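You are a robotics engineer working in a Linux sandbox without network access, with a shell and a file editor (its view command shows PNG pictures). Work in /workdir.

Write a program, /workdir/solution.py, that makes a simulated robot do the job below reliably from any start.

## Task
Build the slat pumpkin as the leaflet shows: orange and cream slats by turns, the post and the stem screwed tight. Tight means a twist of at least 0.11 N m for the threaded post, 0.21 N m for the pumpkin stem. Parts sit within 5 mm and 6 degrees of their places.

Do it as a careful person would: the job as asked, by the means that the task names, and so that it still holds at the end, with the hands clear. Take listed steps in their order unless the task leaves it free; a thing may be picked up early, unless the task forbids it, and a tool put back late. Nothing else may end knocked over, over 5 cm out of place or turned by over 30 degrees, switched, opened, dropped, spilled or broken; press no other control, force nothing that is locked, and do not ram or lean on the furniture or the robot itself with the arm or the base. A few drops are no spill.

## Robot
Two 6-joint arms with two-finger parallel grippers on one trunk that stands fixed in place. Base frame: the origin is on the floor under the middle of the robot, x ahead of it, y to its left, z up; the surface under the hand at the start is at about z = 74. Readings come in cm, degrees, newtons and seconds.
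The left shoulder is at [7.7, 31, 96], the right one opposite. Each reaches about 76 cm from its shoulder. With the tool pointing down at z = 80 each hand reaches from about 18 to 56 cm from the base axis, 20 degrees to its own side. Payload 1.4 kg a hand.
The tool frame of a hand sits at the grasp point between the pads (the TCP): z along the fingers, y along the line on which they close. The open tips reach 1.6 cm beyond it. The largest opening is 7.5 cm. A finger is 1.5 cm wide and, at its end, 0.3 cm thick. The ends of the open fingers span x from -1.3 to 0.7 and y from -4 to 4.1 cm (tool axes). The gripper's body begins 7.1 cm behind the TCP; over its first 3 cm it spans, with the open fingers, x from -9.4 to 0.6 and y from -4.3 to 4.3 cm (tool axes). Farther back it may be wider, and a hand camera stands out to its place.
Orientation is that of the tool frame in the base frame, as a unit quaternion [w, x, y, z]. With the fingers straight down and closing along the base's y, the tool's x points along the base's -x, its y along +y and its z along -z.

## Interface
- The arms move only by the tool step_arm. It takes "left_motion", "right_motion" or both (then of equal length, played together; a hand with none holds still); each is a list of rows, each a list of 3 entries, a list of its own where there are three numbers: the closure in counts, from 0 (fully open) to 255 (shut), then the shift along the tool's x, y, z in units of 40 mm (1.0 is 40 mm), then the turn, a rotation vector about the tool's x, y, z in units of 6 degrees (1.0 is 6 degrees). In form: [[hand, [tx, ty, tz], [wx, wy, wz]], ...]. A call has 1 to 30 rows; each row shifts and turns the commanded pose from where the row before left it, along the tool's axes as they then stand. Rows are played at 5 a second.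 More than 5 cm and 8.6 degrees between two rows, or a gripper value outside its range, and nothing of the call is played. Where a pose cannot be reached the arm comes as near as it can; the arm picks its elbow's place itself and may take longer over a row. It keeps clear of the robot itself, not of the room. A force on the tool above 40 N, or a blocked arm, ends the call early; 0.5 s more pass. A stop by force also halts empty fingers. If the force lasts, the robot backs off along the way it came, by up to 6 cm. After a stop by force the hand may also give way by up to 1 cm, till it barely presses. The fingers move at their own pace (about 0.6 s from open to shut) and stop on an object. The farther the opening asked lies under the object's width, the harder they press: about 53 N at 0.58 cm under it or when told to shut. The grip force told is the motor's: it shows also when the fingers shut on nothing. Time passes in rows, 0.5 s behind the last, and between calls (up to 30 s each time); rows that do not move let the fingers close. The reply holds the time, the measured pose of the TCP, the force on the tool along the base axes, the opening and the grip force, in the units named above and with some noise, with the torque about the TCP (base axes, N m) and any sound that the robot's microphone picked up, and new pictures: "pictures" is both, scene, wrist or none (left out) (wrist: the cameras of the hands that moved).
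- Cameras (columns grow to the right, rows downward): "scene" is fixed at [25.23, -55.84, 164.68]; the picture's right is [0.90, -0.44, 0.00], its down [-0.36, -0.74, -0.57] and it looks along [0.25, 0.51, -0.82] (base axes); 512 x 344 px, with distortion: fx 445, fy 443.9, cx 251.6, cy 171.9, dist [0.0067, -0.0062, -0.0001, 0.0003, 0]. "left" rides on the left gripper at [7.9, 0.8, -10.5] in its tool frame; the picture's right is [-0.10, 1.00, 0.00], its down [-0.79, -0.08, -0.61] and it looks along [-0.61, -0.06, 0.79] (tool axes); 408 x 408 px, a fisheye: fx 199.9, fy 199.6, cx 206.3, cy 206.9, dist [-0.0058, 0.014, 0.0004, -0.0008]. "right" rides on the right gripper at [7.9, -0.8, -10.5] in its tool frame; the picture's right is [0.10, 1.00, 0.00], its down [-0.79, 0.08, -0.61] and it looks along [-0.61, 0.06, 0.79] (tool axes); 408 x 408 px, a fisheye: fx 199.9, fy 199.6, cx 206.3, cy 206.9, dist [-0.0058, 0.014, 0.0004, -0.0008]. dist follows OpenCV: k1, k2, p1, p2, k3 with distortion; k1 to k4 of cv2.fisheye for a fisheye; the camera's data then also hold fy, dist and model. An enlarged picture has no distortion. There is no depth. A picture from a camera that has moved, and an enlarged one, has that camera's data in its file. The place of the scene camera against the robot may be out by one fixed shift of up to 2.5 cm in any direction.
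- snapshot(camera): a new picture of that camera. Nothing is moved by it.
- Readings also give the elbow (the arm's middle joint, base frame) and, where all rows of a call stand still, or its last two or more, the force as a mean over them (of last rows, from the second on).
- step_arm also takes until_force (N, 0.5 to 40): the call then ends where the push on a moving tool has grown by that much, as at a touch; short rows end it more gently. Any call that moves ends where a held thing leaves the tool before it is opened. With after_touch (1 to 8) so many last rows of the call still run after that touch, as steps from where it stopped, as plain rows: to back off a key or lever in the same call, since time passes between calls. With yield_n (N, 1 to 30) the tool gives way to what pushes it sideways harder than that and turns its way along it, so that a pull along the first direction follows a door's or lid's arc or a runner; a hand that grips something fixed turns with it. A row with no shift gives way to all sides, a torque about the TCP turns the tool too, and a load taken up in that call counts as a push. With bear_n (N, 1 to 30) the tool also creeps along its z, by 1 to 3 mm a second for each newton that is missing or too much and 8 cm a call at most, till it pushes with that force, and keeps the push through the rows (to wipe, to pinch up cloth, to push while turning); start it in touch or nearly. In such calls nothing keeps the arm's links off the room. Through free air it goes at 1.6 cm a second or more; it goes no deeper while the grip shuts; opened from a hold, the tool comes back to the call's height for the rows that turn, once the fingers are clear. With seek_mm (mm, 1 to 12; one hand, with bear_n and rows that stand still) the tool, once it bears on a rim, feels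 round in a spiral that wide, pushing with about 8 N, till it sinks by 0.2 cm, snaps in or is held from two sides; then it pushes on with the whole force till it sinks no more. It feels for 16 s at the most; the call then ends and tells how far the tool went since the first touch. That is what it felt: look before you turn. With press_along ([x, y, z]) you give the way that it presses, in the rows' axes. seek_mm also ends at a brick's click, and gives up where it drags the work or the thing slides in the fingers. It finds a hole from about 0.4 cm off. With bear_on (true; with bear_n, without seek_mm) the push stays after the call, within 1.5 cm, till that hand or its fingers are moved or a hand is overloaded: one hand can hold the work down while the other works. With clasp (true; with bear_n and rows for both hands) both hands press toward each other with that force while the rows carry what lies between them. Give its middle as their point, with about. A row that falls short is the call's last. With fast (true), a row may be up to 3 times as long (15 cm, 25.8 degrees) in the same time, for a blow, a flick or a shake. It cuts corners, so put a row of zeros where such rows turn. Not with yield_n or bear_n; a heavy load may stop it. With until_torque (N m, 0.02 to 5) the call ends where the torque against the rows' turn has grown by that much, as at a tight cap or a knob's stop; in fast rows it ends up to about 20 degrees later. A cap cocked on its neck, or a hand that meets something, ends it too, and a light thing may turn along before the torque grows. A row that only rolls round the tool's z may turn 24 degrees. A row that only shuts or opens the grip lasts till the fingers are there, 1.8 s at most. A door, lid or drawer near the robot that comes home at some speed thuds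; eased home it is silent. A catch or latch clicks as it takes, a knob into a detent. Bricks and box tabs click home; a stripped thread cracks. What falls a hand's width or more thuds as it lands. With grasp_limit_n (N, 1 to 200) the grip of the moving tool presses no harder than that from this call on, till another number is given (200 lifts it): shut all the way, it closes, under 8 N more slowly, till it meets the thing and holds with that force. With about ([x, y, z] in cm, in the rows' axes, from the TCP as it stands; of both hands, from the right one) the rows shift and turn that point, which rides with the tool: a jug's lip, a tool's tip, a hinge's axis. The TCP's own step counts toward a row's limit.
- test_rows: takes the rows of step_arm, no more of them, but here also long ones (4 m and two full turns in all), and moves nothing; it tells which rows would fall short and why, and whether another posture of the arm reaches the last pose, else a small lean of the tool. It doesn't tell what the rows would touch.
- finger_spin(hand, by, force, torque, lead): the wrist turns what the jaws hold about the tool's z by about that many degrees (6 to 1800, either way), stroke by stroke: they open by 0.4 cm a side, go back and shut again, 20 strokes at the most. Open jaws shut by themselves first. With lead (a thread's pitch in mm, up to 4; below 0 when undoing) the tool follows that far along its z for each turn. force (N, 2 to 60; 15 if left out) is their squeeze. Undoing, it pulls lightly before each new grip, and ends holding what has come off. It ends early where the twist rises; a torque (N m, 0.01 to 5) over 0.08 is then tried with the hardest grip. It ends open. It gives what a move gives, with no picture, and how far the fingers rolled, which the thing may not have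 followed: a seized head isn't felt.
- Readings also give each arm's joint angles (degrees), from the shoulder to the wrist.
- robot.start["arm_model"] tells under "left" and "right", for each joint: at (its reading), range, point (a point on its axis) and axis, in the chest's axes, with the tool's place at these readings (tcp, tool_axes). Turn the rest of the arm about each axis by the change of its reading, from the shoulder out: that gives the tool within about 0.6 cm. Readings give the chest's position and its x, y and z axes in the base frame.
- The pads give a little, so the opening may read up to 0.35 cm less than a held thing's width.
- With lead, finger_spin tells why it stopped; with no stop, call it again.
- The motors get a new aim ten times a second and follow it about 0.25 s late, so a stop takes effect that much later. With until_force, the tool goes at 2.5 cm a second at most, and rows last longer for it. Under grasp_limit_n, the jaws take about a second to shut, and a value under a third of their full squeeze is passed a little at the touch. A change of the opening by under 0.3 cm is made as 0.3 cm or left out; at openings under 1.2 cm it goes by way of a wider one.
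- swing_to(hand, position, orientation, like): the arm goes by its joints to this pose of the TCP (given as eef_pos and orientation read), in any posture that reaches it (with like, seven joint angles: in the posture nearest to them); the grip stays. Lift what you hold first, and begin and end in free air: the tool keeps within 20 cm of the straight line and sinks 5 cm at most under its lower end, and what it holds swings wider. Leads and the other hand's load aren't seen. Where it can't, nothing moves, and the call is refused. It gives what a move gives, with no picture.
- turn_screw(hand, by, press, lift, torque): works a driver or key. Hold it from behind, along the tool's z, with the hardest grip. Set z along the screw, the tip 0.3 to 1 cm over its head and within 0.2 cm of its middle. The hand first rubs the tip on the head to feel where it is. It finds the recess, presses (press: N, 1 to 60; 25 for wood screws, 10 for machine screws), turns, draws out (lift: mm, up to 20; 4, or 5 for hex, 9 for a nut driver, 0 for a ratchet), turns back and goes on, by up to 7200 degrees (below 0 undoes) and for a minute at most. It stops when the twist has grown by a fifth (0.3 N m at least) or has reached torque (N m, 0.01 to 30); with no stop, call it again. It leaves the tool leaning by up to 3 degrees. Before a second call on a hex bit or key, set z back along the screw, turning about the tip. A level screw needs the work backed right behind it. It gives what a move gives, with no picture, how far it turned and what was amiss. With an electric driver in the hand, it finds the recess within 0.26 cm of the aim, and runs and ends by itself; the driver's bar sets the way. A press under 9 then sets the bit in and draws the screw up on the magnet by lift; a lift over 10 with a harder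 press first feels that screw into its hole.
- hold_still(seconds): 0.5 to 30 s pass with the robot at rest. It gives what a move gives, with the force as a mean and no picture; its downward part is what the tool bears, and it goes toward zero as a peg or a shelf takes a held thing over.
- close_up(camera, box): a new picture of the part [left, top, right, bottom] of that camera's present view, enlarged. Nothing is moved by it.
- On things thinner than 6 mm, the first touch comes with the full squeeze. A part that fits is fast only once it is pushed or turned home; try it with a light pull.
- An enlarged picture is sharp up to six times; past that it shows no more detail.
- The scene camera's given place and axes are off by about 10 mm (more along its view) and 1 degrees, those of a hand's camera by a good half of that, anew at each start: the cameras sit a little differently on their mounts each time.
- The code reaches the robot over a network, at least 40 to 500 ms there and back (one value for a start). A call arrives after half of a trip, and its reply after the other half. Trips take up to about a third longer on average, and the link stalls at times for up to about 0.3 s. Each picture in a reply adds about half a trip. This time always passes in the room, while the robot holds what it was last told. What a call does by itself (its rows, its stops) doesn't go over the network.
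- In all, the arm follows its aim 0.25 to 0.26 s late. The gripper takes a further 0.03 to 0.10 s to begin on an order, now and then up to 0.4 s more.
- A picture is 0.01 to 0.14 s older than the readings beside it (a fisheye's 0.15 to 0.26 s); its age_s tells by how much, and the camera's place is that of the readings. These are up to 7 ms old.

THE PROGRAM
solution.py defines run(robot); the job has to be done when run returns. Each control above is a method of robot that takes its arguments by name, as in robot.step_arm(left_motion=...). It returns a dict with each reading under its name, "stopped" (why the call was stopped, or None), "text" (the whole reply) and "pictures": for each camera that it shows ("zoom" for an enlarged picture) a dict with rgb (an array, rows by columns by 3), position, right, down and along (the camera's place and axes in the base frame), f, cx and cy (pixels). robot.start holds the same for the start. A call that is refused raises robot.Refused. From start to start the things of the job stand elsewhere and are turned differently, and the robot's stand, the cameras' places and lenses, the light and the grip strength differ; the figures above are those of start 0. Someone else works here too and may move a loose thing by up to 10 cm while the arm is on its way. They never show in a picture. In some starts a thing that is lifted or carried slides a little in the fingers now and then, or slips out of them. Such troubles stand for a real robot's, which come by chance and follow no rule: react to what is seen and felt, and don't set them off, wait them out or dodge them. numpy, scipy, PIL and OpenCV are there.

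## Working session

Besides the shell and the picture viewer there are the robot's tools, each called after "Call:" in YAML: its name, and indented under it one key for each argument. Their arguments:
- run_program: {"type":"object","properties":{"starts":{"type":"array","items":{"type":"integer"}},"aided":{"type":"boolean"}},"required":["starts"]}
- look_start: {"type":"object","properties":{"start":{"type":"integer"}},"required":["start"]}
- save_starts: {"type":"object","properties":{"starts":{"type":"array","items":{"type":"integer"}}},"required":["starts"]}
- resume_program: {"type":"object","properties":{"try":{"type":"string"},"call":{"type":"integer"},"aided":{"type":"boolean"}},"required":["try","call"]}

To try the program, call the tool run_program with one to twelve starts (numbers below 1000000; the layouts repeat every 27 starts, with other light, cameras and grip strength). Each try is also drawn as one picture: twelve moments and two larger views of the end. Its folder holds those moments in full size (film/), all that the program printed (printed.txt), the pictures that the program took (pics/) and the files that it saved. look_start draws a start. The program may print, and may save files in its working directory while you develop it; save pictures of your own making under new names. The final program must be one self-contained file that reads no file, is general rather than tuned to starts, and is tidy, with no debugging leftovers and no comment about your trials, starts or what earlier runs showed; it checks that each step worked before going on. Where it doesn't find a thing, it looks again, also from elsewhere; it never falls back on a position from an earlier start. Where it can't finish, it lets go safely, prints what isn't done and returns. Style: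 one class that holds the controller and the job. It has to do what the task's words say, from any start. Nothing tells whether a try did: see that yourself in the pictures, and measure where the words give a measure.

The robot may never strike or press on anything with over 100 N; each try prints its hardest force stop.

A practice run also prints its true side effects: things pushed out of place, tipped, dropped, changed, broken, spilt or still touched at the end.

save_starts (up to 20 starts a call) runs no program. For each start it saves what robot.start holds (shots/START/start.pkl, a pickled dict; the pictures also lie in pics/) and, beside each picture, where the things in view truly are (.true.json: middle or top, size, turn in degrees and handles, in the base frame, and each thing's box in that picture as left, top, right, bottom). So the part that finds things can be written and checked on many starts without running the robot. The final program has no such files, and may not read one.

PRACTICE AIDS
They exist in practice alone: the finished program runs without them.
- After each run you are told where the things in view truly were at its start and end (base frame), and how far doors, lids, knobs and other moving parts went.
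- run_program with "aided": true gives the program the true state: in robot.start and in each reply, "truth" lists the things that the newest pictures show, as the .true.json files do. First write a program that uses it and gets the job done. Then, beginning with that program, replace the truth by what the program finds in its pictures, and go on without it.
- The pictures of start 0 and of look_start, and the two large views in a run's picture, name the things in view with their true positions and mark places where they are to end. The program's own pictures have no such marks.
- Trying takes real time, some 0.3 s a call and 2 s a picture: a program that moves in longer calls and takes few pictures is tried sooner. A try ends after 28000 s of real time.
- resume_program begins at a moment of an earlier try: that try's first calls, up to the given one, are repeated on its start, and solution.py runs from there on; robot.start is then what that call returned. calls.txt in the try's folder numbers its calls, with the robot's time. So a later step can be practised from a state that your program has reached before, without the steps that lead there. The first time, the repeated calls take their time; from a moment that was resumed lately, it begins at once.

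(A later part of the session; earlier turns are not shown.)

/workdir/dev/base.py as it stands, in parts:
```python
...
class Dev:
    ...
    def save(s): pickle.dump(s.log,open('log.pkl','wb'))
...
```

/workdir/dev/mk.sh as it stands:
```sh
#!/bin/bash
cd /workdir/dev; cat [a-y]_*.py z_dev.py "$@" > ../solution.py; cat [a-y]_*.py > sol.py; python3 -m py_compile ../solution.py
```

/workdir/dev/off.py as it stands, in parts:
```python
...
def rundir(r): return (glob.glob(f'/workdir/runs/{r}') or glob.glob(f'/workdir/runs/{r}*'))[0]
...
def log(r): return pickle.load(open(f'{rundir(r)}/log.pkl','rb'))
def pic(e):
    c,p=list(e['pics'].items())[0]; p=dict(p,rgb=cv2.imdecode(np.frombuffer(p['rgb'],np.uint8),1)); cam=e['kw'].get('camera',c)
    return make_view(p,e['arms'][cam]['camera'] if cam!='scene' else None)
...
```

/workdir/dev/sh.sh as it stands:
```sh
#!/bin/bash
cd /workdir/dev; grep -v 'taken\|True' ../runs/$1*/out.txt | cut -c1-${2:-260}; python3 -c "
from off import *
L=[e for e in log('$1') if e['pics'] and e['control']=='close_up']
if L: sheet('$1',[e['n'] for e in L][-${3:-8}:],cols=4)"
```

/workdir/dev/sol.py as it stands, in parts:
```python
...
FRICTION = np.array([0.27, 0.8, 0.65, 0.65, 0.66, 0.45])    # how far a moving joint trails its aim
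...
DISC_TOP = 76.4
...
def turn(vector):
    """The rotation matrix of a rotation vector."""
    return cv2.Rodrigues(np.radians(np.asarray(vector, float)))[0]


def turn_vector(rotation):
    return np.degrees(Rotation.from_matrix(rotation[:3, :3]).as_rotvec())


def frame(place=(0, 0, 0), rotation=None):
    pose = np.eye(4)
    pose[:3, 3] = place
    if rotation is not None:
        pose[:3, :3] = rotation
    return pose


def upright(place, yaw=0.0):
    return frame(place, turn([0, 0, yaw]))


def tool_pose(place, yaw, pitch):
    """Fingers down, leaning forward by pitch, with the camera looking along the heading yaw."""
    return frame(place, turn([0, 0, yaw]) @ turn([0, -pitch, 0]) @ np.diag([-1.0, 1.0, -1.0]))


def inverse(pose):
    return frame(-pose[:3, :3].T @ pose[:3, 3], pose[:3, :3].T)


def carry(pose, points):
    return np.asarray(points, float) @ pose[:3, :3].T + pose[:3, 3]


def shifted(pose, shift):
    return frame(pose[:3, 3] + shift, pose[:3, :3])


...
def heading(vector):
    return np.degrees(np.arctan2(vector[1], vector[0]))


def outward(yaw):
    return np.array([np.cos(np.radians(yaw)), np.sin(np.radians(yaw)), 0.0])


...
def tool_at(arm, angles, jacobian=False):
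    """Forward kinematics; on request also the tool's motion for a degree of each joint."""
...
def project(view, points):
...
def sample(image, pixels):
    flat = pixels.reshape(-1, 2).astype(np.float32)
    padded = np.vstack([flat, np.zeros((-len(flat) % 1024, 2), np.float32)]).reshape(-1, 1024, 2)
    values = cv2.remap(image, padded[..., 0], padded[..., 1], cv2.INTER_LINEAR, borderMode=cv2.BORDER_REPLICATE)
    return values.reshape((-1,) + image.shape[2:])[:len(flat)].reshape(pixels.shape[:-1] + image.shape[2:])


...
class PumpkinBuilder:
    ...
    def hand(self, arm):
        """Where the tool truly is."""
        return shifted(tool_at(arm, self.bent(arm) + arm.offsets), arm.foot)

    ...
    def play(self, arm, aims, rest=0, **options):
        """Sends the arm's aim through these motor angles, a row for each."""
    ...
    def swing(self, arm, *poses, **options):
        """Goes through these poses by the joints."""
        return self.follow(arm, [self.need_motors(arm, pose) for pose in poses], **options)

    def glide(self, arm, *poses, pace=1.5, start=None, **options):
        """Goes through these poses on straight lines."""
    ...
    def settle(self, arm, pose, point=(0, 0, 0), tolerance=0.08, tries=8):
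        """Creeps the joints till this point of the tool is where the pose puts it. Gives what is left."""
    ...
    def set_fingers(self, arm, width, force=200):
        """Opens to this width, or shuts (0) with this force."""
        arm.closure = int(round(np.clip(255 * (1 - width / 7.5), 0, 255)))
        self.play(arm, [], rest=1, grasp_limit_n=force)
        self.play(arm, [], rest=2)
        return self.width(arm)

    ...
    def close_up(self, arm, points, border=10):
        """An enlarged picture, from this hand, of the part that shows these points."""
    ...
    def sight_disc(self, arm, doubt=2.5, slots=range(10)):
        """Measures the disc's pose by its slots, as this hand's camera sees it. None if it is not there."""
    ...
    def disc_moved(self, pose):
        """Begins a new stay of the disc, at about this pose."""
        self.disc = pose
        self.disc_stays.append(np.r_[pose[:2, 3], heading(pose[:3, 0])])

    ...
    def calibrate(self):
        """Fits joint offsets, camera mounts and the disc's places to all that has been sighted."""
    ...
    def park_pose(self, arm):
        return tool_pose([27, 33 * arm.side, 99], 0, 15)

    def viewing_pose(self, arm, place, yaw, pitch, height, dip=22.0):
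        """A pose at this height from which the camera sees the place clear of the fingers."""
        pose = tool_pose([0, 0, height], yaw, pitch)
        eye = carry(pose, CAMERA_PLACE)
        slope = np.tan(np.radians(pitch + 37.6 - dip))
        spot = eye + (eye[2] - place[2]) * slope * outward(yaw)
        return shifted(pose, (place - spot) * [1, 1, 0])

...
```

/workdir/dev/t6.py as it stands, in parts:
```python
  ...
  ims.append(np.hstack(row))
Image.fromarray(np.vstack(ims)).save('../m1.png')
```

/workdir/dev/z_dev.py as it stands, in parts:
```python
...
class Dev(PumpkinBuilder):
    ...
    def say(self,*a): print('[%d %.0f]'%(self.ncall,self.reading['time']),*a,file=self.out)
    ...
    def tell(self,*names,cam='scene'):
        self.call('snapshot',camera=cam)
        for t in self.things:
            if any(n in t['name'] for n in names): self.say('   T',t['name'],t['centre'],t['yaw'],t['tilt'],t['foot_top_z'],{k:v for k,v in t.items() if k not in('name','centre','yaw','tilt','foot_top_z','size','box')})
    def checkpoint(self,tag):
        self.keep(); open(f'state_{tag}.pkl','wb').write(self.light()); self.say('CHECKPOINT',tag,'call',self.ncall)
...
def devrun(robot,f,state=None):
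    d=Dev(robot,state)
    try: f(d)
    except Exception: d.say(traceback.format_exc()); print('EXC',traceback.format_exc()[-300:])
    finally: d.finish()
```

Call:
resume_program:
  try: "013_start3"
  call: 267
  aided: true

```text
start 3: the program ran to its end; ended at 540 s after 38 calls; force stops 0; side effects: pk slat6 is still touched; picture: runs/015_start3/film.png
truly, at the start (base frame, cm): slotted disc middle [49.1, -3.8, 75.8], turned -23.0 degrees; orange pumpkin slat middle [50.5, 28.7, 81.7], turned 0.0 degrees; cream pumpkin slat middle [50.5, 24.6, 81.7], turned 0.0 degrees; orange pumpkin slat middle [50.5, -26.4, 81.7], turned 0.0 degrees; cream pumpkin slat middle [50.5, 16.4, 81.7], turned 0.0 degrees; orange pumpkin slat middle [50.5, 20.5, 81.7], turned 0.0 degrees; cream pumpkin slat middle [50.5, -22.3, 81.7], turned 0.0 degrees; orange pumpkin slat middle [50.5, 12.3, 81.7], turned 0.0 degrees; cream pumpkin slat middle [50.5, -38.7, 81.7], turned 0.0 degrees; orange pumpkin slat middle [50.5, -34.6, 81.7], turned 0.0 degrees; cream pumpkin slat middle [50.5, -30.5, 81.7], turned 0.0 degrees; leaf cap middle [63.0, -24.6, 75.1], turned -63.0 degrees; threaded post middle [62.5, 15.0, 82.2], turned -90.0 degrees; pumpkin stem middle [65.1, -13.3, 76.4], turned -94.0 degrees; bow tie joiner middle [45.5, 41.9, 75.6], turned -90.0 degrees; bow tie joiner middle [45.5, 48.3, 75.6], turned -90.0 degrees
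truly, at the end (base frame, cm): slotted disc middle [32.6, -1.0, 75.8], turned -52.0 degrees; orange pumpkin slat middle [50.5, 28.7, 81.7], turned 0.0 degrees; cream pumpkin slat middle [50.5, 24.6, 81.7], turned 0.0 degrees; orange pumpkin slat middle [50.5, -26.4, 81.7], turned 0.0 degrees; cream pumpkin slat middle [50.5, 16.4, 81.7], turned 0.0 degrees; orange pumpkin slat middle [50.5, 20.5, 81.7], turned 0.0 degrees; cream pumpkin slat middle [50.5, -22.3, 81.7], turned 0.0 degrees; orange pumpkin slat middle [45.7, 9.3, 86.0], turned 0.0 degrees; cream pumpkin slat middle [50.5, -38.7, 81.7], turned 0.0 degrees; orange pumpkin slat middle [50.5, -34.6, 81.7], turned 0.0 degrees; cream pumpkin slat middle [50.5, -30.5, 81.7], turned 0.0 degrees; threaded post middle [32.6, -1.0, 84.1], turned -118.0 degrees; leaflet middle [81.8, -2.6, 87.3], turned -89.0 degrees
```

```bash
cd /workdir/dev; ./sh.sh 015 | grep -v 'slat \[50.5, [-2]'
```

```text
[282 511] settle 0.3961325657365919
[284 516]  right p [51.29 -3.2  89.51] q-aim [-0.1  -0.86  2.09 -1.41  0.85  1.16] F [-1.6, -0.1, 0.6] M [-0.08, 0.07, -0.03] w 7.47 0.0
[294 529] settle 0.4539651356228201
[296 532]  left p [50.19 12.26 86.22] q-aim [ 0.01 -1.07  1.29 -1.13  0.92  0.14] F [-3.6, 3.3, 0.4] M [-0.02, -0.05, 0.0] w 0.5 56.9
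[297 532]    T orange pumpkin slat [50.5, 12.2, 81.8] 0.0 0 [74.7, 88.8] {}
[298 534]  left p [49.58 12.2  89.04] q-aim [ 0.41  0.61  1.88 -1.55  0.85 -0.24] F [-5.7, 2.6, -3.9] M [0.04, -0.14, -0.03] w 0.5 57.4
[300 536]    T orange pumpkin slat [45.7, 9.3, 85.9] 0.0 2 [78.8, 93.1] {}
[300 536] slat [45.54  9.45 78.96]
[305 536] CHECKPOINT slat call 305
```

View /workdir/m1.png

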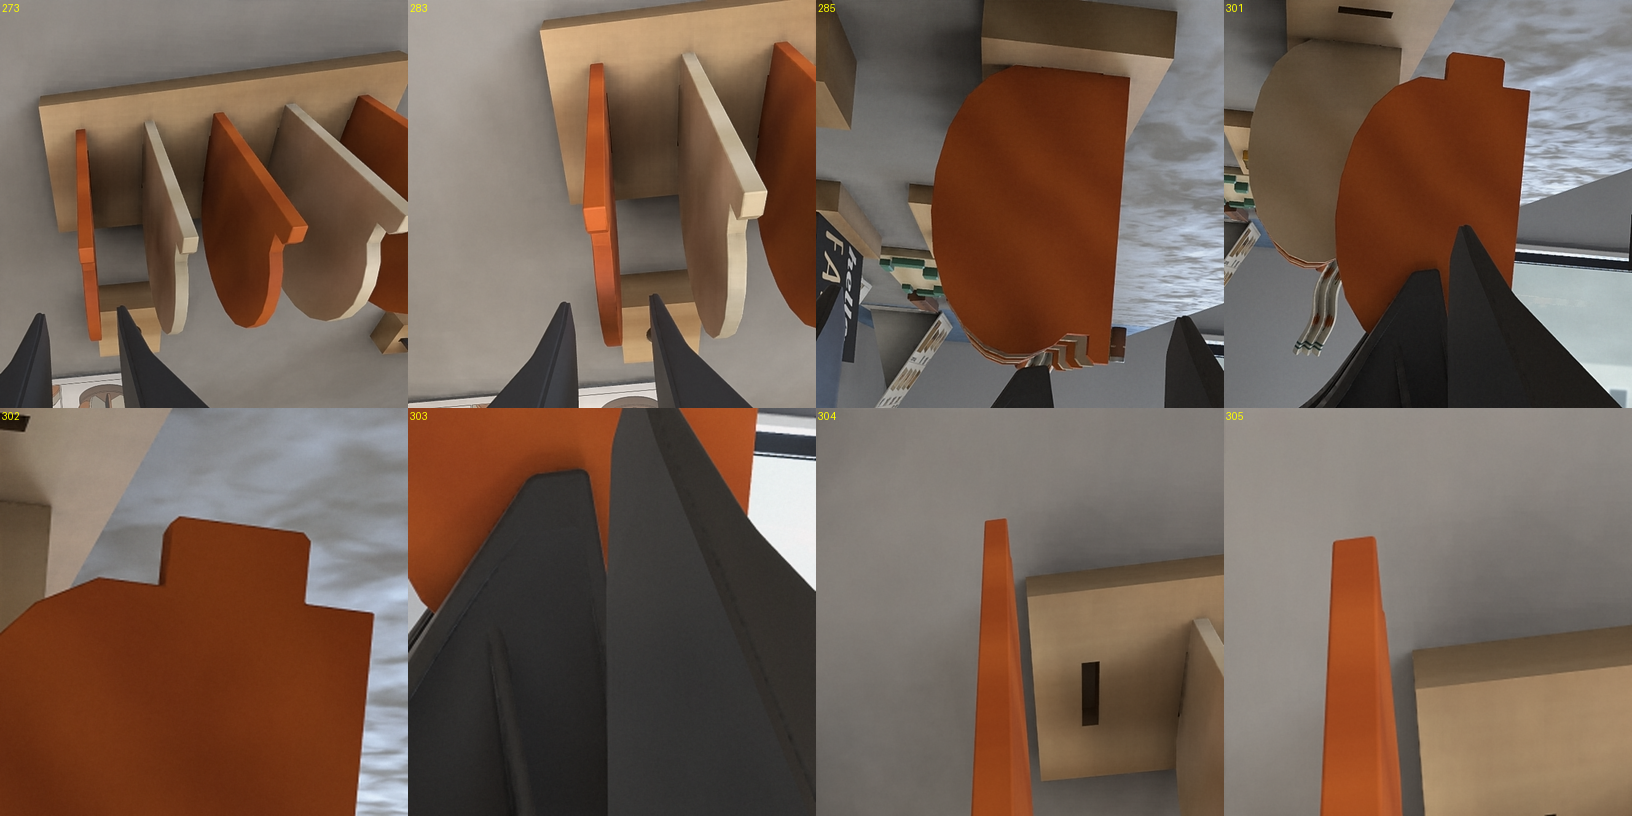

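```bash
cd /workdir/dev; cat > t15.py <<'E'
from off import *
L={e['n']:e for e in log('015')}
ims=[]
def rect(n,y,x0,x1,z0,z1,k=50):
    v=pic(L[n]); xs=np.arange(x0,x1,1/k); zs=np.arange(z1,z0,-1/k); X,Z=np.meshgrid(xs,zs)
    im=np.ascontiguousarray(sample(v.rgb,project(v,np.stack([X,0*X+y,Z],-1)))).clip(0,255).astype(np.uint8)
    for x in range(int(x0)+1,int(x1)+1): cv2.line(im,(int((x-x0)*k),0),(int((x-x0)*k),2000),(255,255,255),1); cv2.putText(im,str(x),(int((x-x0)*k)+2,12),0,0.4,(255,255,0))
    for z in range(int(z0)+1,int(z1)+1): cv2.line(im,(0,int((z1-z)*k)),(2000,int((z1-z)*k)),(255,255,255),1); cv2.putText(im,str(z),(2,int((z1-z)*k)-2),0,0.4,(255,255,0))
    return im
a=rect(285,12.0,45,56,74,90); b=rect(301,9.05,40,51,78,94); c=rect(302,9.05,41,46.5,77.5,85.5,100)
Image.fromarray(np.hstack([a,b,c])).save('../m1.png')
for n in list(range(274,283))+list(range(286,295)):
    a=L[n]['arms']['left']; b=L[n+1]['arms']['left']
    print(n,a['hand'][:3,3],'q',a['motors'],'q-aim',a['motors']-b['aim'],a['way'])
E
python3 t15.py
```

```text
274 [49.63 12.   91.14] q [22.31 42.42 60.6  61.88 93.68 24.21] q-aim [ 0.64 -1.51  1.67 -0.19  0.93  0.58] [-1.  1. -1. -1. -1. -1.]
275 [50.1  12.23 90.97] q [21.76 43.52 59.09 62.37 93.43 23.99] q-aim [ 0.55 -1.07  1.04 -0.71  0.98  0.54] [-1.  1. -1.  1. -1. -1.]
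276 [49.23 12.57 90.11] q [21.76 43.23 61.31 62.41 93.4  24.  ] q-aim [ 0.55  0.51  1.37 -1.01  1.05  0.56] [-1. -1.  1.  1. -1. -1.]
277 [49.51 12.46 90.76] q [21.74 43.11 60.   63.01 93.29 23.69] q-aim [ 0.53  0.56  0.8  -0.71  0.94  0.24] [-1. -1. -1.  1. -1. -1.]
278 [49.78 12.29 90.8 ] q [21.73 43.02 60.08 62.16 93.09 23.92] q-aim [ 0.52  0.47  1.27 -0.19  0.74 -0.38] [-1. -1. -1. -1. -1.  1.]
279 [49.84 12.35 90.83] q [21.67 42.99 60.07 62.18 93.4  24.31] q-aim [ 0.46  0.45  1.72 -0.91 -0.35 -0.2 ] [-1. -1. -1.  1.  1.  1.]
280 [50.01 12.36 91.2 ] q [21.69 42.9  59.39 62.48 93.71 24.12] q-aim [ 0.48  0.36  1.49 -1.1  -0.14  0.26] [-1. -1. -1.  1.  1. -1.]
281 [49.56 12.53 90.77] q [21.68 43.04 60.39 62.67 93.5  24.11] q-aim [ 0.47 -0.5   0.45 -1.15  0.43  0.36] [-1.  1.  1.  1. -1. -1.]
282 [49.53 12.56 90.77] q [21.61 43.05 60.33 62.8  93.38 24.12] q-aim [ 0.4  -0.66  1.12 -1.11  0.47  0.48] [-1.  1. -1.  1. -1. -1.]
286 [49.64 12.42 85.94] q [22.19 43.85 70.01 51.59 93.89 24.08] q-aim [-0.02 -1.2   0.32  0.12 -0.18  0.45] [ 1.  1.  1. -1.  1. -1.]
287 [49.67 12.37 85.57] q [22.16 44.61 69.49 51.78 93.57 24.04] q-aim [-0.05 -0.86  0.82 -0.72  0.49  0.41] [ 1.  1. -1.  1. -1. -1.]
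288 [49.55 12.36 85.67] q [22.2  44.52 69.19 52.38 93.49 24.1 ] q-aim [-0.01  0.67  0.93 -0.45  0.62  0.47] [ 1. -1. -1.  1. -1. -1.]
289 [50.   12.24 86.01] q [22.15 44.19 68.99 51.59 93.48 23.82] q-aim [-0.06  0.66  0.9  -0.17  0.76  0.28] [ 1. -1. -1. -1. -1. -1.]
290 [49.97 12.11 86.05] q [22.21 44.17 68.94 51.65 93.21 24.  ] q-aim [ 0.01  0.64  0.85 -0.84  0.64 -0.3 ] [ 1. -1. -1.  1. -1.  1.]
291 [49.32 12.38 85.58] q [22.23 44.04 70.28 51.86 93.48 24.21] q-aim [ 0.02  0.51  0.86 -1.07 -0.27 -0.24] [ 1. -1.  1.  1.  1.  1.]
292 [49.35 12.41 85.87] q [22.15 44.1  69.7  52.5  93.44 24.37] q-aim [-0.06 -0.56  1.02 -0.7  -0.31 -0.08] [ 1.  1. -1.  1.  1.  1.]
293 [49.96 12.19 86.02] q [22.22 44.03 69.5  51.17 93.67 24.12] q-aim [ 0.01 -0.85  1.41 -0.58 -0.08  0.26] [ 1.  1. -1. -1.  1. -1.]
294 [50.19 12.09 86.22] q [22.21 44.08 68.99 51.21 93.49 24.11] q-aim [-0.   -1.07  1.32 -1.29  0.41  0.36] [ 1.  1. -1.  1. -1. -1.]
```

View /workdir/m1.png

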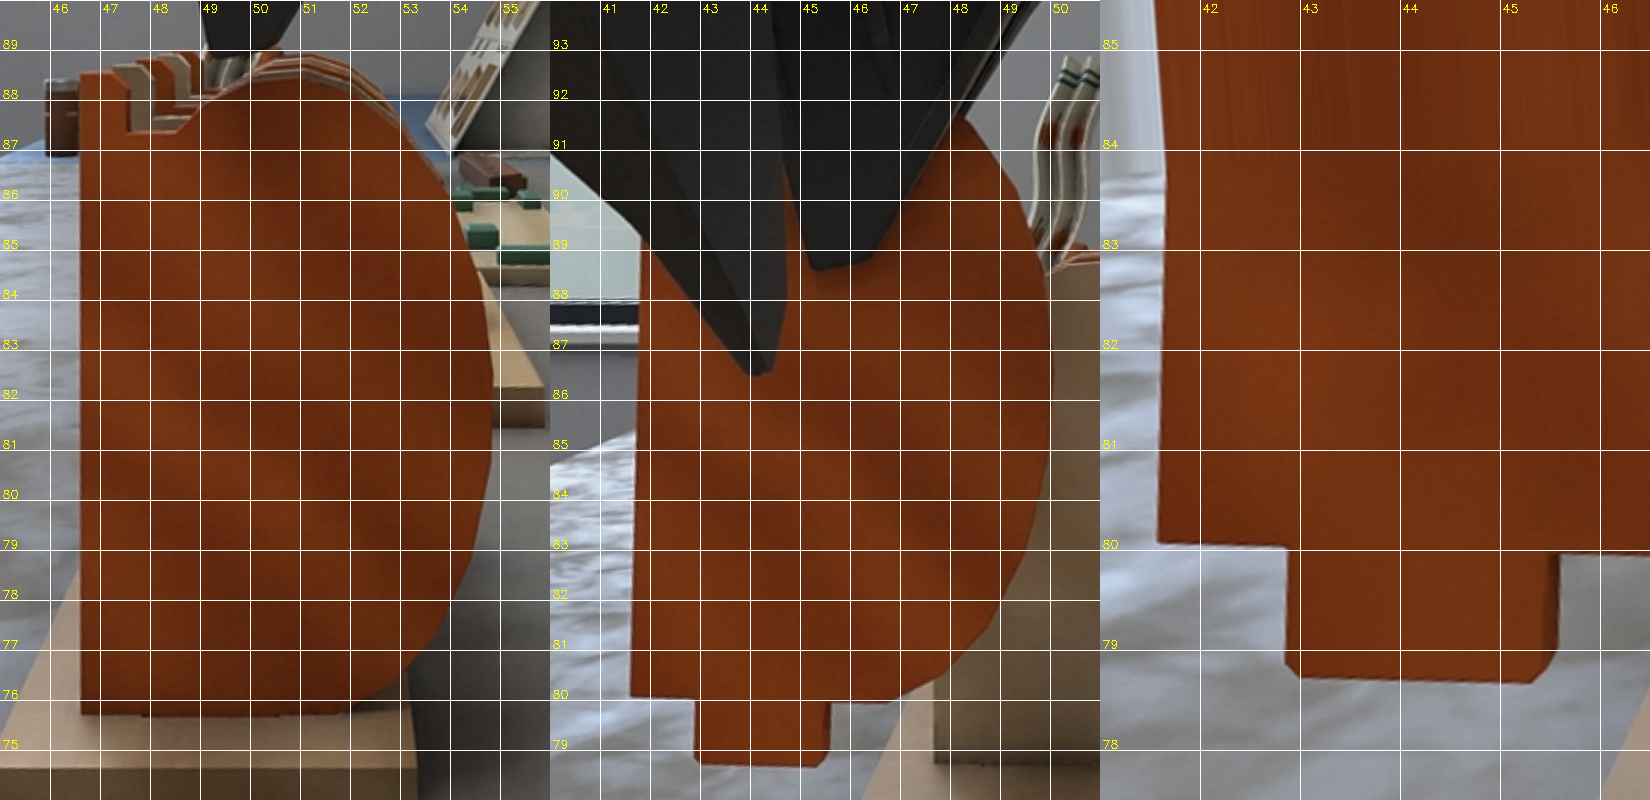

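```bash
cd /workdir/dev; cat > e11.py <<'E'
def job(d):
    arm=d.left; d.swing(arm,d.park_pose(arm),tool_pose([33,3,90],-50,10),rest=2)
    rec=[]
    def go(tag,aims,rest=1):
        d.play(arm,aims,rest); rec.append((tag,arm.aim.copy(),arm.motors.copy(),d.reading['time']))
    for j in (1,2):
        for s in (1,-1):
            for k in range(14): go(f'j{j}{s:+d}',[arm.aim+0.22*s*np.eye(6)[j]])
    for s in (1,-1):
        for k in range(16): go(f'all{s:+d}',[arm.aim+0.2*s*np.array([0.6,1,-1,1,1,1])])
    for k in range(4): go('wait',[],rest=5)
    for n,step in ((8,0.4),(15,0.2),(3,1.0)):
        for s in (1,1,-1,-1):
            a=arm.aim.copy(); go(f'ramp{step}{s:+d}',[a+step*s*(i+1)*np.array([0.6,1,-1,1,1,1]) for i in range(n)])
    a=arm.aim.copy(); rng=np.random.default_rng(0)
    for hold in (1,2):
      for k in range(5):
        go('away',[a+2*rng.choice([-1,1],6)])
        go(f'dither{hold}',[a+amp*(-1)**i*FRICTION for i,amp in enumerate(np.linspace(2.6 if hold==1 else 1.8,0.6,10 if hold==1 else 6)) for _ in range(hold)]+[a])
    pickle.dump(rec,open('rec.pkl','wb'))
def run(robot): devrun(robot,job)
E
./mk.sh e11.py
```

```text
(no output)
```

Call:
run_program:
  starts: [3,7]

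```text
start 3: the program ran to its end; ended at 159 s after 107 calls; force stops 0; side effects: none; picture: runs/016_start3/film.png
truly, at the start (base frame, cm): slotted disc middle [49.1, -3.8, 75.8], turned -23.0 degrees; orange pumpkin slat middle [50.5, 28.7, 81.7], turned 0.0 degrees; cream pumpkin slat middle [50.5, 24.6, 81.7], turned 0.0 degrees; orange pumpkin slat middle [50.5, -26.4, 81.7], turned 0.0 degrees; cream pumpkin slat middle [50.5, 16.4, 81.7], turned 0.0 degrees; orange pumpkin slat middle [50.5, 20.5, 81.7], turned 0.0 degrees; cream pumpkin slat middle [50.5, -22.3, 81.7], turned 0.0 degrees; orange pumpkin slat middle [50.5, 12.3, 81.7], turned 0.0 degrees; cream pumpkin slat middle [50.5, -38.7, 81.7], turned 0.0 degrees; orange pumpkin slat middle [50.5, -34.6, 81.7], turned 0.0 degrees; cream pumpkin slat middle [50.5, -30.5, 81.7], turned 0.0 degrees; leaf cap middle [63.0, -24.6, 75.1], turned -63.0 degrees; threaded post middle [62.5, 15.0, 82.2], turned -90.0 degrees; pumpkin stem middle [65.1, -13.3, 76.4], turned -94.0 degrees; bow tie joiner middle [45.5, 41.9, 75.6], turned -90.0 degrees; bow tie joiner middle [45.5, 48.3, 75.6], turned -90.0 degrees
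truly, at the end (base frame, cm): slotted disc middle [49.1, -3.8, 75.8], turned -23.0 degrees; orange pumpkin slat middle [50.5, 28.7, 81.7], turned 0.0 degrees; cream pumpkin slat middle [50.5, 24.6, 81.7], turned 0.0 degrees; orange pumpkin slat middle [50.5, -26.4, 81.7], turned 0.0 degrees; cream pumpkin slat middle [50.5, 16.4, 81.7], turned 0.0 degrees; orange pumpkin slat middle [50.5, 20.5, 81.7], turned 0.0 degrees; cream pumpkin slat middle [50.5, -22.3, 81.7], turned 0.0 degrees; orange pumpkin slat middle [50.5, 12.3, 81.7], turned 0.0 degrees; cream pumpkin slat middle [50.5, -38.7, 81.7], turned 0.0 degrees; orange pumpkin slat middle [50.5, -34.6, 81.7], turned 0.0 degrees; cream pumpkin slat middle [50.5, -30.5, 81.7], turned 0.0 degrees; leaf cap middle [63.0, -24.6, 75.1], turned -63.0 degrees; threaded post middle [62.5, 15.0, 82.2], turned -90.0 degrees; pumpkin stem middle [65.1, -13.3, 76.4], turned -94.0 degrees; bow tie joiner middle [45.5, 41.9, 75.6], turned -90.0 degrees; retaining clip middle [52.1, 41.9, 75.7], turned -90.0 degrees
EXC ply = getattr(self.robot, control)(**arguments)
           ~~~~~~~~~~~~^^
Refused: row 2 steps farther than a row can; nothing moved

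start 7: the program ran to its end; ended at 145 s after 107 calls; force stops 0; side effects: none; picture: runs/016_start7/film.png
truly, at the start (base frame, cm): slotted disc middle [48.0, 3.5, 75.8], turned 101.0 degrees; orange pumpkin slat middle [50.5, 38.7, 81.7], turned 0.0 degrees; cream pumpkin slat middle [50.5, 34.6, 81.7], turned 0.0 degrees; orange pumpkin slat middle [50.5, -16.4, 81.7], turned 0.0 degrees; cream pumpkin slat middle [50.5, 26.4, 81.7], turned 0.0 degrees; orange pumpkin slat middle [50.5, 30.5, 81.7], turned 0.0 degrees; cream pumpkin slat middle [50.5, -12.3, 81.7], turned 0.0 degrees; orange pumpkin slat middle [50.5, 22.3, 81.7], turned 0.0 degrees; cream pumpkin slat middle [50.5, -28.7, 81.7], turned 0.0 degrees; orange pumpkin slat middle [50.5, -24.6, 81.7], turned 0.0 degrees; cream pumpkin slat middle [50.5, -20.5, 81.7], turned 0.0 degrees; leaf cap middle [48.9, -39.4, 75.1], turned 0.0 degrees; threaded post middle [62.5, 25.0, 82.2], turned -90.0 degrees; pumpkin stem middle [56.1, 17.5, 76.4], turned 84.0 degrees; cone pick middle [22.5, -61.5, 78.1], turned -90.0 degrees; rose pick middle [30.8, -61.4, 77.0], turned -90.0 degrees
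truly, at the end (base frame, cm): slotted disc middle [48.0, 3.5, 75.8], turned 101.0 degrees; orange pumpkin slat middle [50.5, 38.7, 81.7], turned 0.0 degrees; cream pumpkin slat middle [50.5, 34.6, 81.7], turned 0.0 degrees; orange pumpkin slat middle [50.5, -16.4, 81.7], turned 0.0 degrees; cream pumpkin slat middle [50.5, 26.4, 81.7], turned 0.0 degrees; orange pumpkin slat middle [50.5, 30.5, 81.7], turned 0.0 degrees; cream pumpkin slat middle [50.5, -12.3, 81.7], turned 0.0 degrees; orange pumpkin slat middle [50.5, 22.3, 81.7], turned 0.0 degrees; cream pumpkin slat middle [50.5, -28.7, 81.7], turned 0.0 degrees; orange pumpkin slat middle [50.5, -24.6, 81.7], turned 0.0 degrees; cream pumpkin slat middle [50.5, -20.5, 81.7], turned 0.0 degrees; leaf cap middle [48.9, -39.4, 75.1], turned 0.0 degrees; threaded post middle [62.5, 25.0, 82.2], turned -90.0 degrees; pumpkin stem middle [56.1, 17.5, 76.4], turned 84.0 degrees; cone pick middle [22.5, -61.5, 78.1], turned -90.0 degrees; rose pick middle [30.8, -61.4, 77.0], turned -90.0 degrees
EXC ply = getattr(self.robot, control)(**arguments)
           ~~~~~~~~~~~~^^
Refused: row 2 steps farther than a row can; nothing moved
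```

```bash
cd /workdir/dev; python3 - <<'E'
import pickle,numpy as np
np.set_printoptions(precision=2,suppress=True,linewidth=200,floatmode='fixed',sign=' ')
R=[pickle.load(open(f'../runs/016_start{s}/rec.pkl','rb')) for s in (3,7)]
for r in R:
  for j in (1,2):
    for s in ('+1','-1'): print(f'j{j}{s}',np.array([q[j]-a[j] for t,a,q,_ in r if t==f'j{j}{s}']))
  for s in ('+1','-1'): print('all',s); print(np.array([q-a for t,a,q,_ in r if t=='all'+s]).T)
for x,y in zip(*R):
    if x[0][0] in 'wrd': print(x[0].ljust(10),x[2]-x[1],y[2]-y[1])
E
```

```text
Traceback (most recent call last):
  File "<stdin>", line 3, in <module>
FileNotFoundError: [Errno 2] No such file or directory: '../runs/016_start3/rec.pkl'
```

```bash
cd /workdir/dev; python3 - <<'E'
import pickle,numpy as np
np.set_printoptions(precision=2,suppress=True,linewidth=200,floatmode='fixed',sign=' ')
tags=[f'j{j}{s}' for j in (1,2) for s in ('+1','-1') for k in range(14)]+['all'+s for s in ('+1','-1') for k in range(16)]+['wait']*4+[f'ramp{st}{s:+d}' for st in (.4,.2,1) for s in (1,1,-1,-1)]+['away']
R=[]
for s in (3,7):
    S=pickle.load(open(f'../runs/016_start{s}/states.pkl','rb')); ns=sorted(S)[-len(tags):]
    R.append([(t,a.aim,a.motors,0) for t,n in zip(tags,ns) for a in [pickle.loads(S[n])['left']]])
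for r in R:
  for j in (1,2):
    for s in ('+1','-1'): print(f'j{j}{s}',np.array([q[j]-a[j] for t,a,q,_ in r if t==f'j{j}{s}']))
  for s in ('+1','-1'): print('all',s); print(np.array([q-a for t,a,q,_ in r if t=='all'+s]).T)
for x,y in zip(*R):
    if x[0][0] in 'wrd': print(x[0].ljust(10),x[2]-x[1],y[2]-y[1])
E
```

```text
j1+1 [-0.77 -0.81 -0.83 -1.04 -1.26 -0.50 -0.72 -0.93 -0.82 -1.04 -0.38 -0.59 -0.81 -0.43]
j1-1 [-0.24 -0.02  0.18  0.38  0.59  0.81  0.90  1.14  1.34  1.06  1.27  0.90  0.90  1.11]
j2+1 [-0.38 -0.58 -0.31 -0.52 -0.14 -0.39 -0.19 -0.31 -0.02 -0.23 -0.17 -0.01 -0.09  0.06]
j2-1 [ 0.29  0.52  0.14  0.28  0.47  0.19  0.33  0.54  0.14  0.24  0.45  0.40  0.37  0.33]
all +1
[[-0.14 -0.21 -0.34 -0.34 -0.46 -0.37 -0.29 -0.39 -0.26 -0.40 -0.25 -0.31 -0.39 -0.25 -0.33 -0.19]
 [ 0.30  0.08 -0.07 -0.26 -0.46 -0.56 -0.57 -0.77 -0.78 -0.98 -0.63 -0.65 -0.75 -0.69 -0.71 -0.46]
 [ 0.50 -0.06  0.13  0.33  0.53  0.35  0.53  0.75  0.86  1.05  0.67  0.63  0.73  0.55  0.67  0.42]
 [-0.23 -0.03 -0.23 -0.43 -0.63 -0.42 -0.62 -0.80 -0.90 -1.10 -0.60 -0.63 -0.82 -0.78 -0.92 -0.63]
 [-0.32 -0.39 -0.62 -0.63 -0.83 -0.82 -0.71 -0.72 -0.60 -0.88 -0.73 -0.69 -0.92 -0.60 -0.60 -0.41]
 [-0.40 -0.20 -0.38 -0.19 -0.38 -0.49 -0.18 -0.37 -0.09 -0.29 -0.50 -0.38 -0.57 -0.47 -0.39 -0.49]]
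all -1
[[-0.16 -0.04  0.03  0.12  0.10  0.22  0.29  0.29  0.38  0.25  0.26  0.37  0.32  0.28  0.37  0.24]
 [-0.26 -0.06  0.13  0.31  0.45  0.64  0.84  1.04  1.24  1.22  0.95  1.14  1.01  1.17  1.37  1.04]
 [ 0.17 -0.03 -0.25 -0.46 -0.25 -0.46 -0.65 -0.83 -1.03 -0.79 -0.45 -0.65 -0.67 -0.63 -0.83 -0.37]
 [-0.39 -0.19 -0.00  0.21  0.28  0.48  0.69  0.81  1.01  0.86  0.77  0.98  0.80  0.82  1.02  0.58]
 [-0.29 -0.09  0.08  0.28  0.20  0.40  0.59  0.48  0.61  0.38  0.59  0.79  0.46  0.61  0.79  0.38]
 [-0.30 -0.10  0.09  0.32  0.12  0.32  0.51  0.21  0.40  0.61  0.32  0.51  0.34  0.40  0.60  0.33]]
j1+1 [-0.87 -0.56 -0.79 -0.94 -0.55 -0.78 -0.81 -0.83 -0.91 -0.84 -0.55 -0.75 -0.90 -0.65]
j1-1 [-0.41 -0.27 -0.04  0.15  0.37  0.59  0.82  0.83  1.04  1.00  1.10  1.12  1.35  0.98]
j2+1 [-0.12 -0.02 -0.22 -0.44 -0.27 -0.47 -0.25 -0.48 -0.16 -0.37 -0.24 -0.27 -0.16 -0.24]
j2-1 [-0.04  0.15  0.32  0.44  0.31  0.47  0.62  0.31  0.52  0.44  0.67  0.59  0.14  0.35]
all +1
[[-0.11 -0.17 -0.11 -0.22 -0.22 -0.26 -0.38 -0.22 -0.12 -0.24 -0.37 -0.31 -0.32 -0.28 -0.17 -0.29]
 [ 0.45  0.17 -0.03 -0.23 -0.45 -0.57 -0.77 -0.92 -0.76 -0.40 -0.55 -0.65 -0.85 -0.55 -0.71 -0.91]
 [ 0.44  0.63  0.82  0.93  1.12  0.52  0.72  0.93  0.92  0.33  0.50  0.65  0.82  0.52  0.66  0.84]
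 [ 0.02 -0.17 -0.40 -0.58 -0.78 -0.38 -0.58 -0.60 -0.70 -0.31 -0.51 -0.66 -0.80 -0.50 -0.58 -0.80]
 [-0.38 -0.52 -0.31 -0.45 -0.65 -0.60 -0.80 -0.62 -0.52 -0.73 -0.93 -0.62 -0.82 -0.62 -0.40 -0.60]
 [-0.30 -0.19 -0.39 -0.30 -0.39 -0.33 -0.53 -0.19 -0.40 -0.39 -0.59 -0.39 -0.49 -0.39 -0.11 -0.30]]
all -1
[[-0.17 -0.09  0.03  0.03  0.15  0.07  0.22  0.31  0.15  0.26  0.27  0.31  0.14  0.22  0.30  0.23]
 [-0.72 -0.52 -0.32 -0.12  0.08  0.28  0.47  0.67  0.87  1.04  1.18  0.89  1.07  1.27  1.43  1.57]
 [ 0.63  0.43  0.22  0.02 -0.18 -0.39 -0.45 -0.65 -0.76 -0.91 -0.86 -0.19 -0.40 -0.60 -0.79 -0.95]
 [-0.59 -0.39 -0.20 -0.02  0.18  0.38  0.33  0.53  0.61  0.78  0.72  0.28  0.47  0.67  0.81  1.03]
 [-0.40 -0.23 -0.03  0.08  0.28  0.16  0.38  0.58  0.28  0.47  0.67  0.76  0.30  0.48  0.48  0.70]
 [-0.10  0.01  0.21  0.10  0.30  0.40  0.40  0.51  0.19  0.41  0.30  0.48  0.21  0.40  0.31  0.31]]
wait       [ 0.24  1.04 -0.36  0.58  0.39  0.33] [ 0.22  1.56 -0.95  1.04  0.70  0.30]
wait       [ 0.23  1.04 -0.36  0.59  0.39  0.33] [ 0.22  1.56 -0.95  1.04  0.70  0.30]
wait       [ 0.21  1.01 -0.36  0.60  0.40  0.32] [ 0.21  1.53 -0.89  1.01  0.68  0.30]
wait       [ 0.18  0.94 -0.29  0.57  0.37  0.32] [ 0.18  1.52 -0.89  1.01  0.66  0.30]
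ramp0.4+1  [-0.49 -0.39  0.03 -0.21 -0.79 -0.49] [-0.16 -0.63  0.64 -0.39 -0.51 -0.19]
ramp0.4+1  [-0.31 -0.57  0.35 -0.51 -0.49 -0.20] [-0.18 -0.92  1.02 -0.79 -0.41 -0.22]
ramp0.4-1  [ 0.30  1.13 -0.54  0.60  0.69  0.41] [ 0.27  1.13 -0.45  0.45  0.64  0.30]
ramp0.4-1  [ 0.43  1.21 -0.63  0.83  0.71  0.48] [ 0.34  1.03 -0.47  0.43  0.89  0.61]
ramp0.2+1  [-0.40 -0.63  0.48 -0.59 -0.57 -0.30] [-0.17 -0.97  0.91 -0.79 -0.60 -0.51]
ramp0.2+1  [-0.42 -0.74  0.66 -0.71 -0.93 -0.47] [-0.24 -0.65  0.64 -0.48 -0.63 -0.29]
ramp0.2-1  [ 0.18  1.13 -0.34  0.59  0.47  0.31] [ 0.40  1.23 -0.56  0.54  0.77  0.39]
ramp0.2-1  [ 0.08  1.03 -0.37  0.49  0.39  0.18] [ 0.42  1.34 -0.80  0.79  0.90  0.46]
ramp1+1    [-0.37 -0.78  0.64 -0.72 -0.70 -0.50] [-0.24 -0.55  0.29 -0.21 -0.73 -0.30]
ramp1+1    [-0.25 -0.78  0.64 -0.80 -0.61 -0.29] [-0.14 -0.43  0.23 -0.19 -0.54 -0.19]
ramp1-1    [ 0.17  1.15 -0.47  0.77  0.48  0.23] [ 0.23  1.64 -0.78  0.81  0.70  0.38]
ramp1-1    [ 0.44  0.98 -0.44  0.57  0.80  0.52] [ 0.25  0.86 -0.15  0.12  0.61  0.49]
```

```bash
cd /workdir/dev; cat > e12.py <<'E'
def job(d):
    arm=d.left; o=d.right; held=d.held@frame([-4.1,0,1.3]); tab=carry(held,[2.58,0,-1.3])
    d.swing(o,shifted(d.hand(o),[-3,-3,6])); c=np.array([32.6,-1,76.4]); d.disc_moved(upright(c,-52))
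    d.swing(o,d.viewing_pose(o,c+[3,0,0],100,40,90,dip=20),rest=2); d.say(d.sight_disc(o,1.0) is not None); d.calibrate(); d.say(d.disc[:3,3],heading(d.disc[:3,0]))
    az=heading(d.disc[:3,0])+36; slot=upright(d.disc[:3,3]+3.7*outward(az),az)
    def at(r,t,h,lean=2.5,tilt=0): return slot@frame([r,t,h],turn([tilt,lean,0]))@frame([-2.58,0,1.3])@inverse(held)
    def rep(tag):
        S=inverse(slot)@d.hand(arm)@held; r=d.reading; d.say(tag,'tab',carry(S,[2.58,0,-1.3]),'rot',turn_vector(S),r['left_force'],r['left_width'])
    look=lambda: d.close_up(o,carry(slot,[[-2.5,0,-1],[2.5,0,2],[-2.5,0,2],[2.5,0,-1]]),2)
    d.glide(arm,at(4,3,3),at(2,0,1.0),at(0,0,0.7)); rep('a'); d.settle(arm,at(0,0,0.6),point=tab,tolerance=0.1,tries=4); rep('s'); look(); d.checkpoint('over')
    d.glide(arm,at(0,0,-0.9),pace=0.3,rest=2); rep('down'); look(); last=at(0,0,-0.9)
    for t in (0.2,-0.2,0.4,-0.4,0):
        if carry(d.hand(arm),tab)[2]<DISC_TOP-0.45: break
        p=at(0,t,-0.9); d.glide(arm,p,start=last,pace=0.1); last=p; rep(t); look()
    d.glide(arm,at(0,0,-1.5,0),at(0,0,-2.8,0),start=last,pace=0.3,rest=2); rep('home'); look(); d.tell('orange','disc')
    d.set_fingers(arm,1.6); rep('open'); d.glide(arm,shifted(d.hand(arm),[0,0,6])); look(); d.tell('orange','disc')
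    d.checkpoint('in')
def run(robot): devrun(robot,job,('015_start3',305))
E
./mk.sh e12.py
```

```text
(no output)
```

Call:
resume_program:
  try: "015_start3"
  call: 305
  aided: true

```text
start 3: the program ran to its end; ended at 587 s after 27 calls; force stops 0; side effects: none; picture: runs/017_start3/film.png
truly, at the start (base frame, cm): slotted disc middle [49.1, -3.8, 75.8], turned -23.0 degrees; orange pumpkin slat middle [50.5, 28.7, 81.7], turned 0.0 degrees; cream pumpkin slat middle [50.5, 24.6, 81.7], turned 0.0 degrees; orange pumpkin slat middle [50.5, -26.4, 81.7], turned 0.0 degrees; cream pumpkin slat middle [50.5, 16.4, 81.7], turned 0.0 degrees; orange pumpkin slat middle [50.5, 20.5, 81.7], turned 0.0 degrees; cream pumpkin slat middle [50.5, -22.3, 81.7], turned 0.0 degrees; orange pumpkin slat middle [50.5, 12.3, 81.7], turned 0.0 degrees; cream pumpkin slat middle [50.5, -38.7, 81.7], turned 0.0 degrees; orange pumpkin slat middle [50.5, -34.6, 81.7], turned 0.0 degrees; cream pumpkin slat middle [50.5, -30.5, 81.7], turned 0.0 degrees; leaf cap middle [63.0, -24.6, 75.1], turned -63.0 degrees; threaded post middle [62.5, 15.0, 82.2], turned -90.0 degrees; pumpkin stem middle [65.1, -13.3, 76.4], turned -94.0 degrees; bow tie joiner middle [45.5, 41.9, 75.6], turned -90.0 degrees; bow tie joiner middle [45.5, 48.3, 75.6], turned -90.0 degrees
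truly, at the end (base frame, cm): slotted disc middle [32.6, -1.0, 75.8], turned -52.0 degrees; orange pumpkin slat middle [50.5, 28.7, 81.7], turned 0.0 degrees; cream pumpkin slat middle [50.5, 24.6, 81.7], turned 0.0 degrees; orange pumpkin slat middle [50.5, -26.4, 81.7], turned 0.0 degrees; cream pumpkin slat middle [50.5, 16.4, 81.7], turned 0.0 degrees; orange pumpkin slat middle [50.5, 20.5, 81.7], turned 0.0 degrees; cream pumpkin slat middle [50.5, -22.3, 81.7], turned 0.0 degrees; orange pumpkin slat middle [45.7, -5.4, 78.1], turned -16.0 degrees; cream pumpkin slat middle [50.5, -38.7, 81.7], turned 0.0 degrees; orange pumpkin slat middle [50.5, -34.6, 81.7], turned 0.0 degrees; cream pumpkin slat middle [50.5, -30.5, 81.7], turned 0.0 degrees; leaf cap middle [63.0, -24.6, 75.1], turned -63.0 degrees; threaded post middle [32.6, -1.0, 84.1], turned -118.0 degrees; pumpkin stem middle [65.1, -13.3, 76.4], turned -94.0 degrees
```

```bash
cd /workdir/dev; ./sh.sh 017 | grep -v 'slat \[50.5, [-2]'
```

```text
[308 544] [32.68 -1.3  76.4 ] -52.27880840218868
[309 549] a tab [-0.28  0.33  0.12] rot [0.58 2.97 0.17] [5.7, -6.0, 0.6] 0.5
[311 552] s tab [-0.02 -0.    0.62] rot [0.13 2.31 0.1 ] [-2.7, 2.9, -0.9] 0.5
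[312 552] CHECKPOINT over call 312
[313 555] down tab [-0.02 -0.09  0.07] rot [-0.23  1.93 -0.41] [3.2, -4.3, 9.9] 0.5
[315 558] 0.2 tab [-0.02 -0.06  0.05] rot [-0.25  1.76 -0.3 ] [1.3, -3.1, 4.2] 0.5
[317 562] -0.2 tab [ 0.01 -0.13  0.09] rot [-0.27  1.95 -0.19] [-3.4, 4.3, 3.2] 0.5
[319 566] 0.4 tab [ 0.1  -0.05  0.06] rot [-0.57  1.2  -0.3 ] [2.6, -3.6, 5.3] 0.5
[321 572] -0.4 tab [ 0.09 -0.19  0.1 ] rot [-0.34  1.82 -0.13] [-3.7, 4.7, 3.0] 0.5
[323 576] 0 tab [ 0.09 -0.14  0.06] rot [-0.06  1.25 -0.2 ] [2.9, -3.8, 5.1] 0.5
[325 580] home tab [ 0.31 -0.21 -0.08] rot [-0.7  -1.56  0.  ] [2.8, -2.1, 12.5] 0.5
[327 580]    T slotted disc [32.6, -1.0, 75.8] -52.0 0 [74.0, 77.6] {}
[327 580]    T orange pumpkin slat [37.7, -2.9, 83.4] -16.0 0 [76.4, 90.5] {}
[329 584] open tab [-0.4   0.18 -2.46] rot [ 0.31  0.15 -0.02] [0.8, -0.3, 1.9] 1.61
[332 586]    T slotted disc [32.6, -1.0, 75.8] -52.0 0 [74.0, 77.6] {}
[332 586]    T orange pumpkin slat [45.7, -5.4, 78.1] -16.0 88 [73.7, 82.5] {}
[332 586] CHECKPOINT in call 332
```

View /workdir/m1.png

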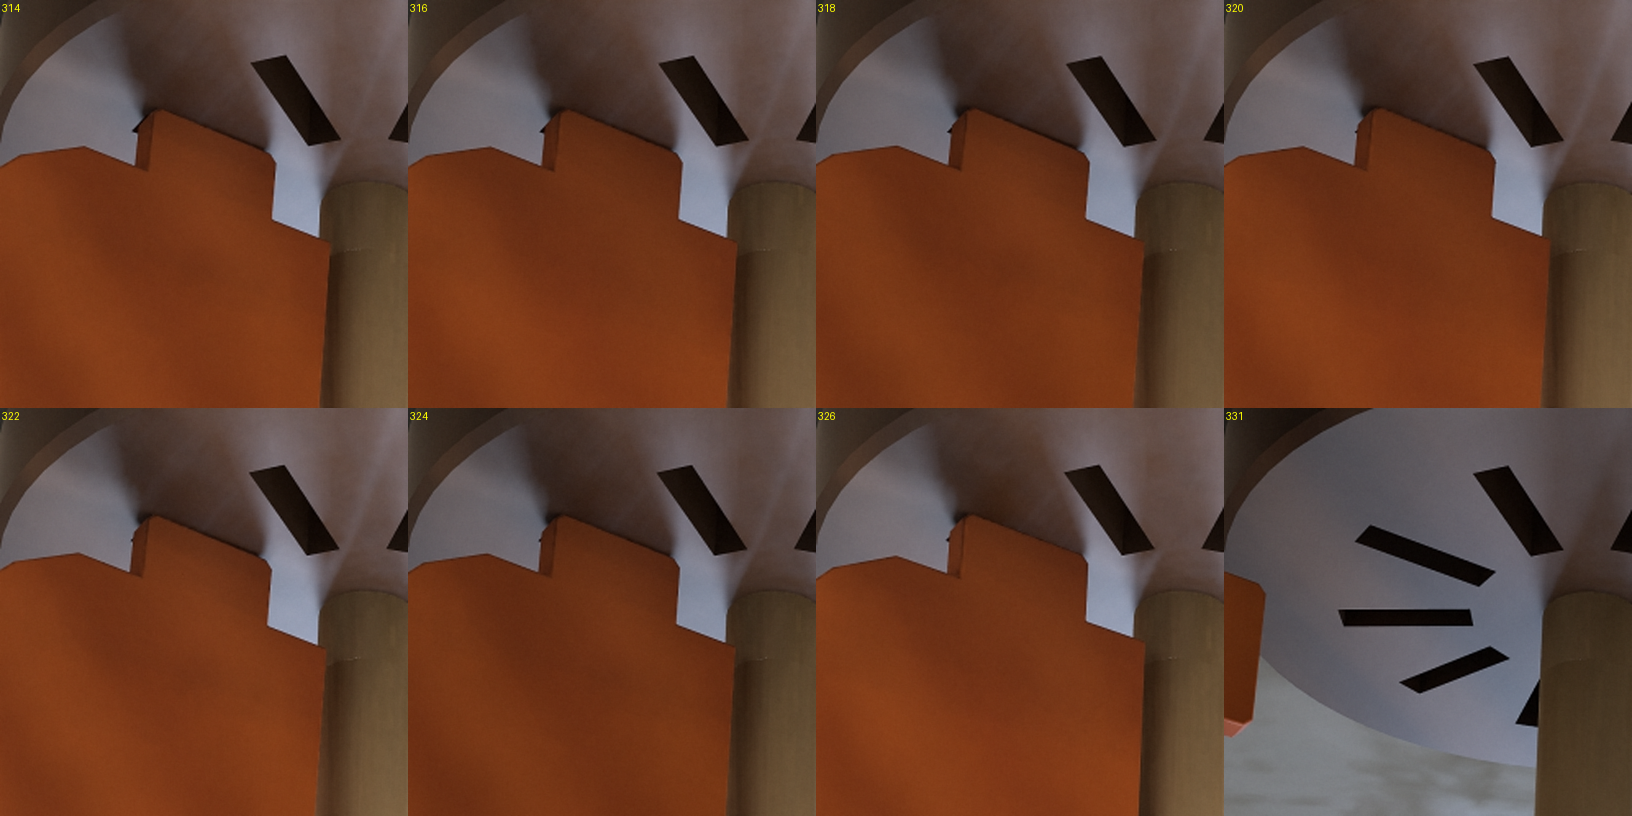

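```bash
cd /workdir/dev; cat > t16.py <<'E'
from off import *
X=[];Y=[]
for run in ('014','017','016_start3','016_start7'):
    S=pickle.load(open(f'{rundir(run)}/states.pkl','rb')); X=[];Y=[]
    for n,s in S.items():
        s=pickle.loads(s); a=s['left']; r=s['reading']; _,J=tool_at(a,a.motors,True)
        tau=(np.degrees(J[:3]).T@r['left_force'])/100+J[3:].T@r['left_moment']
        X.append(a.motors-a.aim); Y.append(tau)
    X=np.array(X);Y=np.array(Y); print(run,len(X))
    for j in range(6):
        p=np.polyfit(X[:,j],Y[:,j],1); print('  ',j,p.round(3),np.std(Y[:,j]-np.polyval(p,X[:,j])).round(3),np.ptp(X[:,j]).round(2))
E
python3 t16.py
```

```text
014 44
   0 [ 0.85 -0.01] 0.19 0.84
   1 [1.58 0.56] 1.285 6.8
   2 [1.64 0.06] 0.737 4.39
   3 [-0.1   0.85] 0.715 6.41
   4 [ 0.11 -0.05] 0.109 1.85
   5 [ 0.12 -0.03] 0.14 4.25
017 27
   0 [ 0.55 -0.08] 0.15 1.0
   1 [ 0.97 -0.49] 1.296 4.8
   2 [ 1.51 -1.66] 0.937 3.21
   3 [-0.16 -0.32] 0.956 4.45
   4 [ 0.02 -0.04] 0.094 1.18
   5 [0.23 0.03] 0.087 1.4
016_start3 106
   0 [ 0.51 -0.02] 0.186 0.93
   1 [-0.29  0.2 ] 0.378 2.63
   2 [1.96 0.02] 0.695 2.08
   3 [-1.23  0.11] 0.581 2.19
   4 [-0.04  0.01] 0.079 1.82
   5 [ 0.11 -0.  ] 0.033 1.28
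016_start7 106
   0 [ 0.61 -0.02] 0.214 0.81
   1 [-0.27  0.25] 0.408 2.66
   2 [1.87 0.  ] 0.691 2.07
   3 [-1.26  0.12] 0.689 1.83
   4 [-0.03 -0.01] 0.092 1.83
   5 [0.09 0.  ] 0.037 1.2
```

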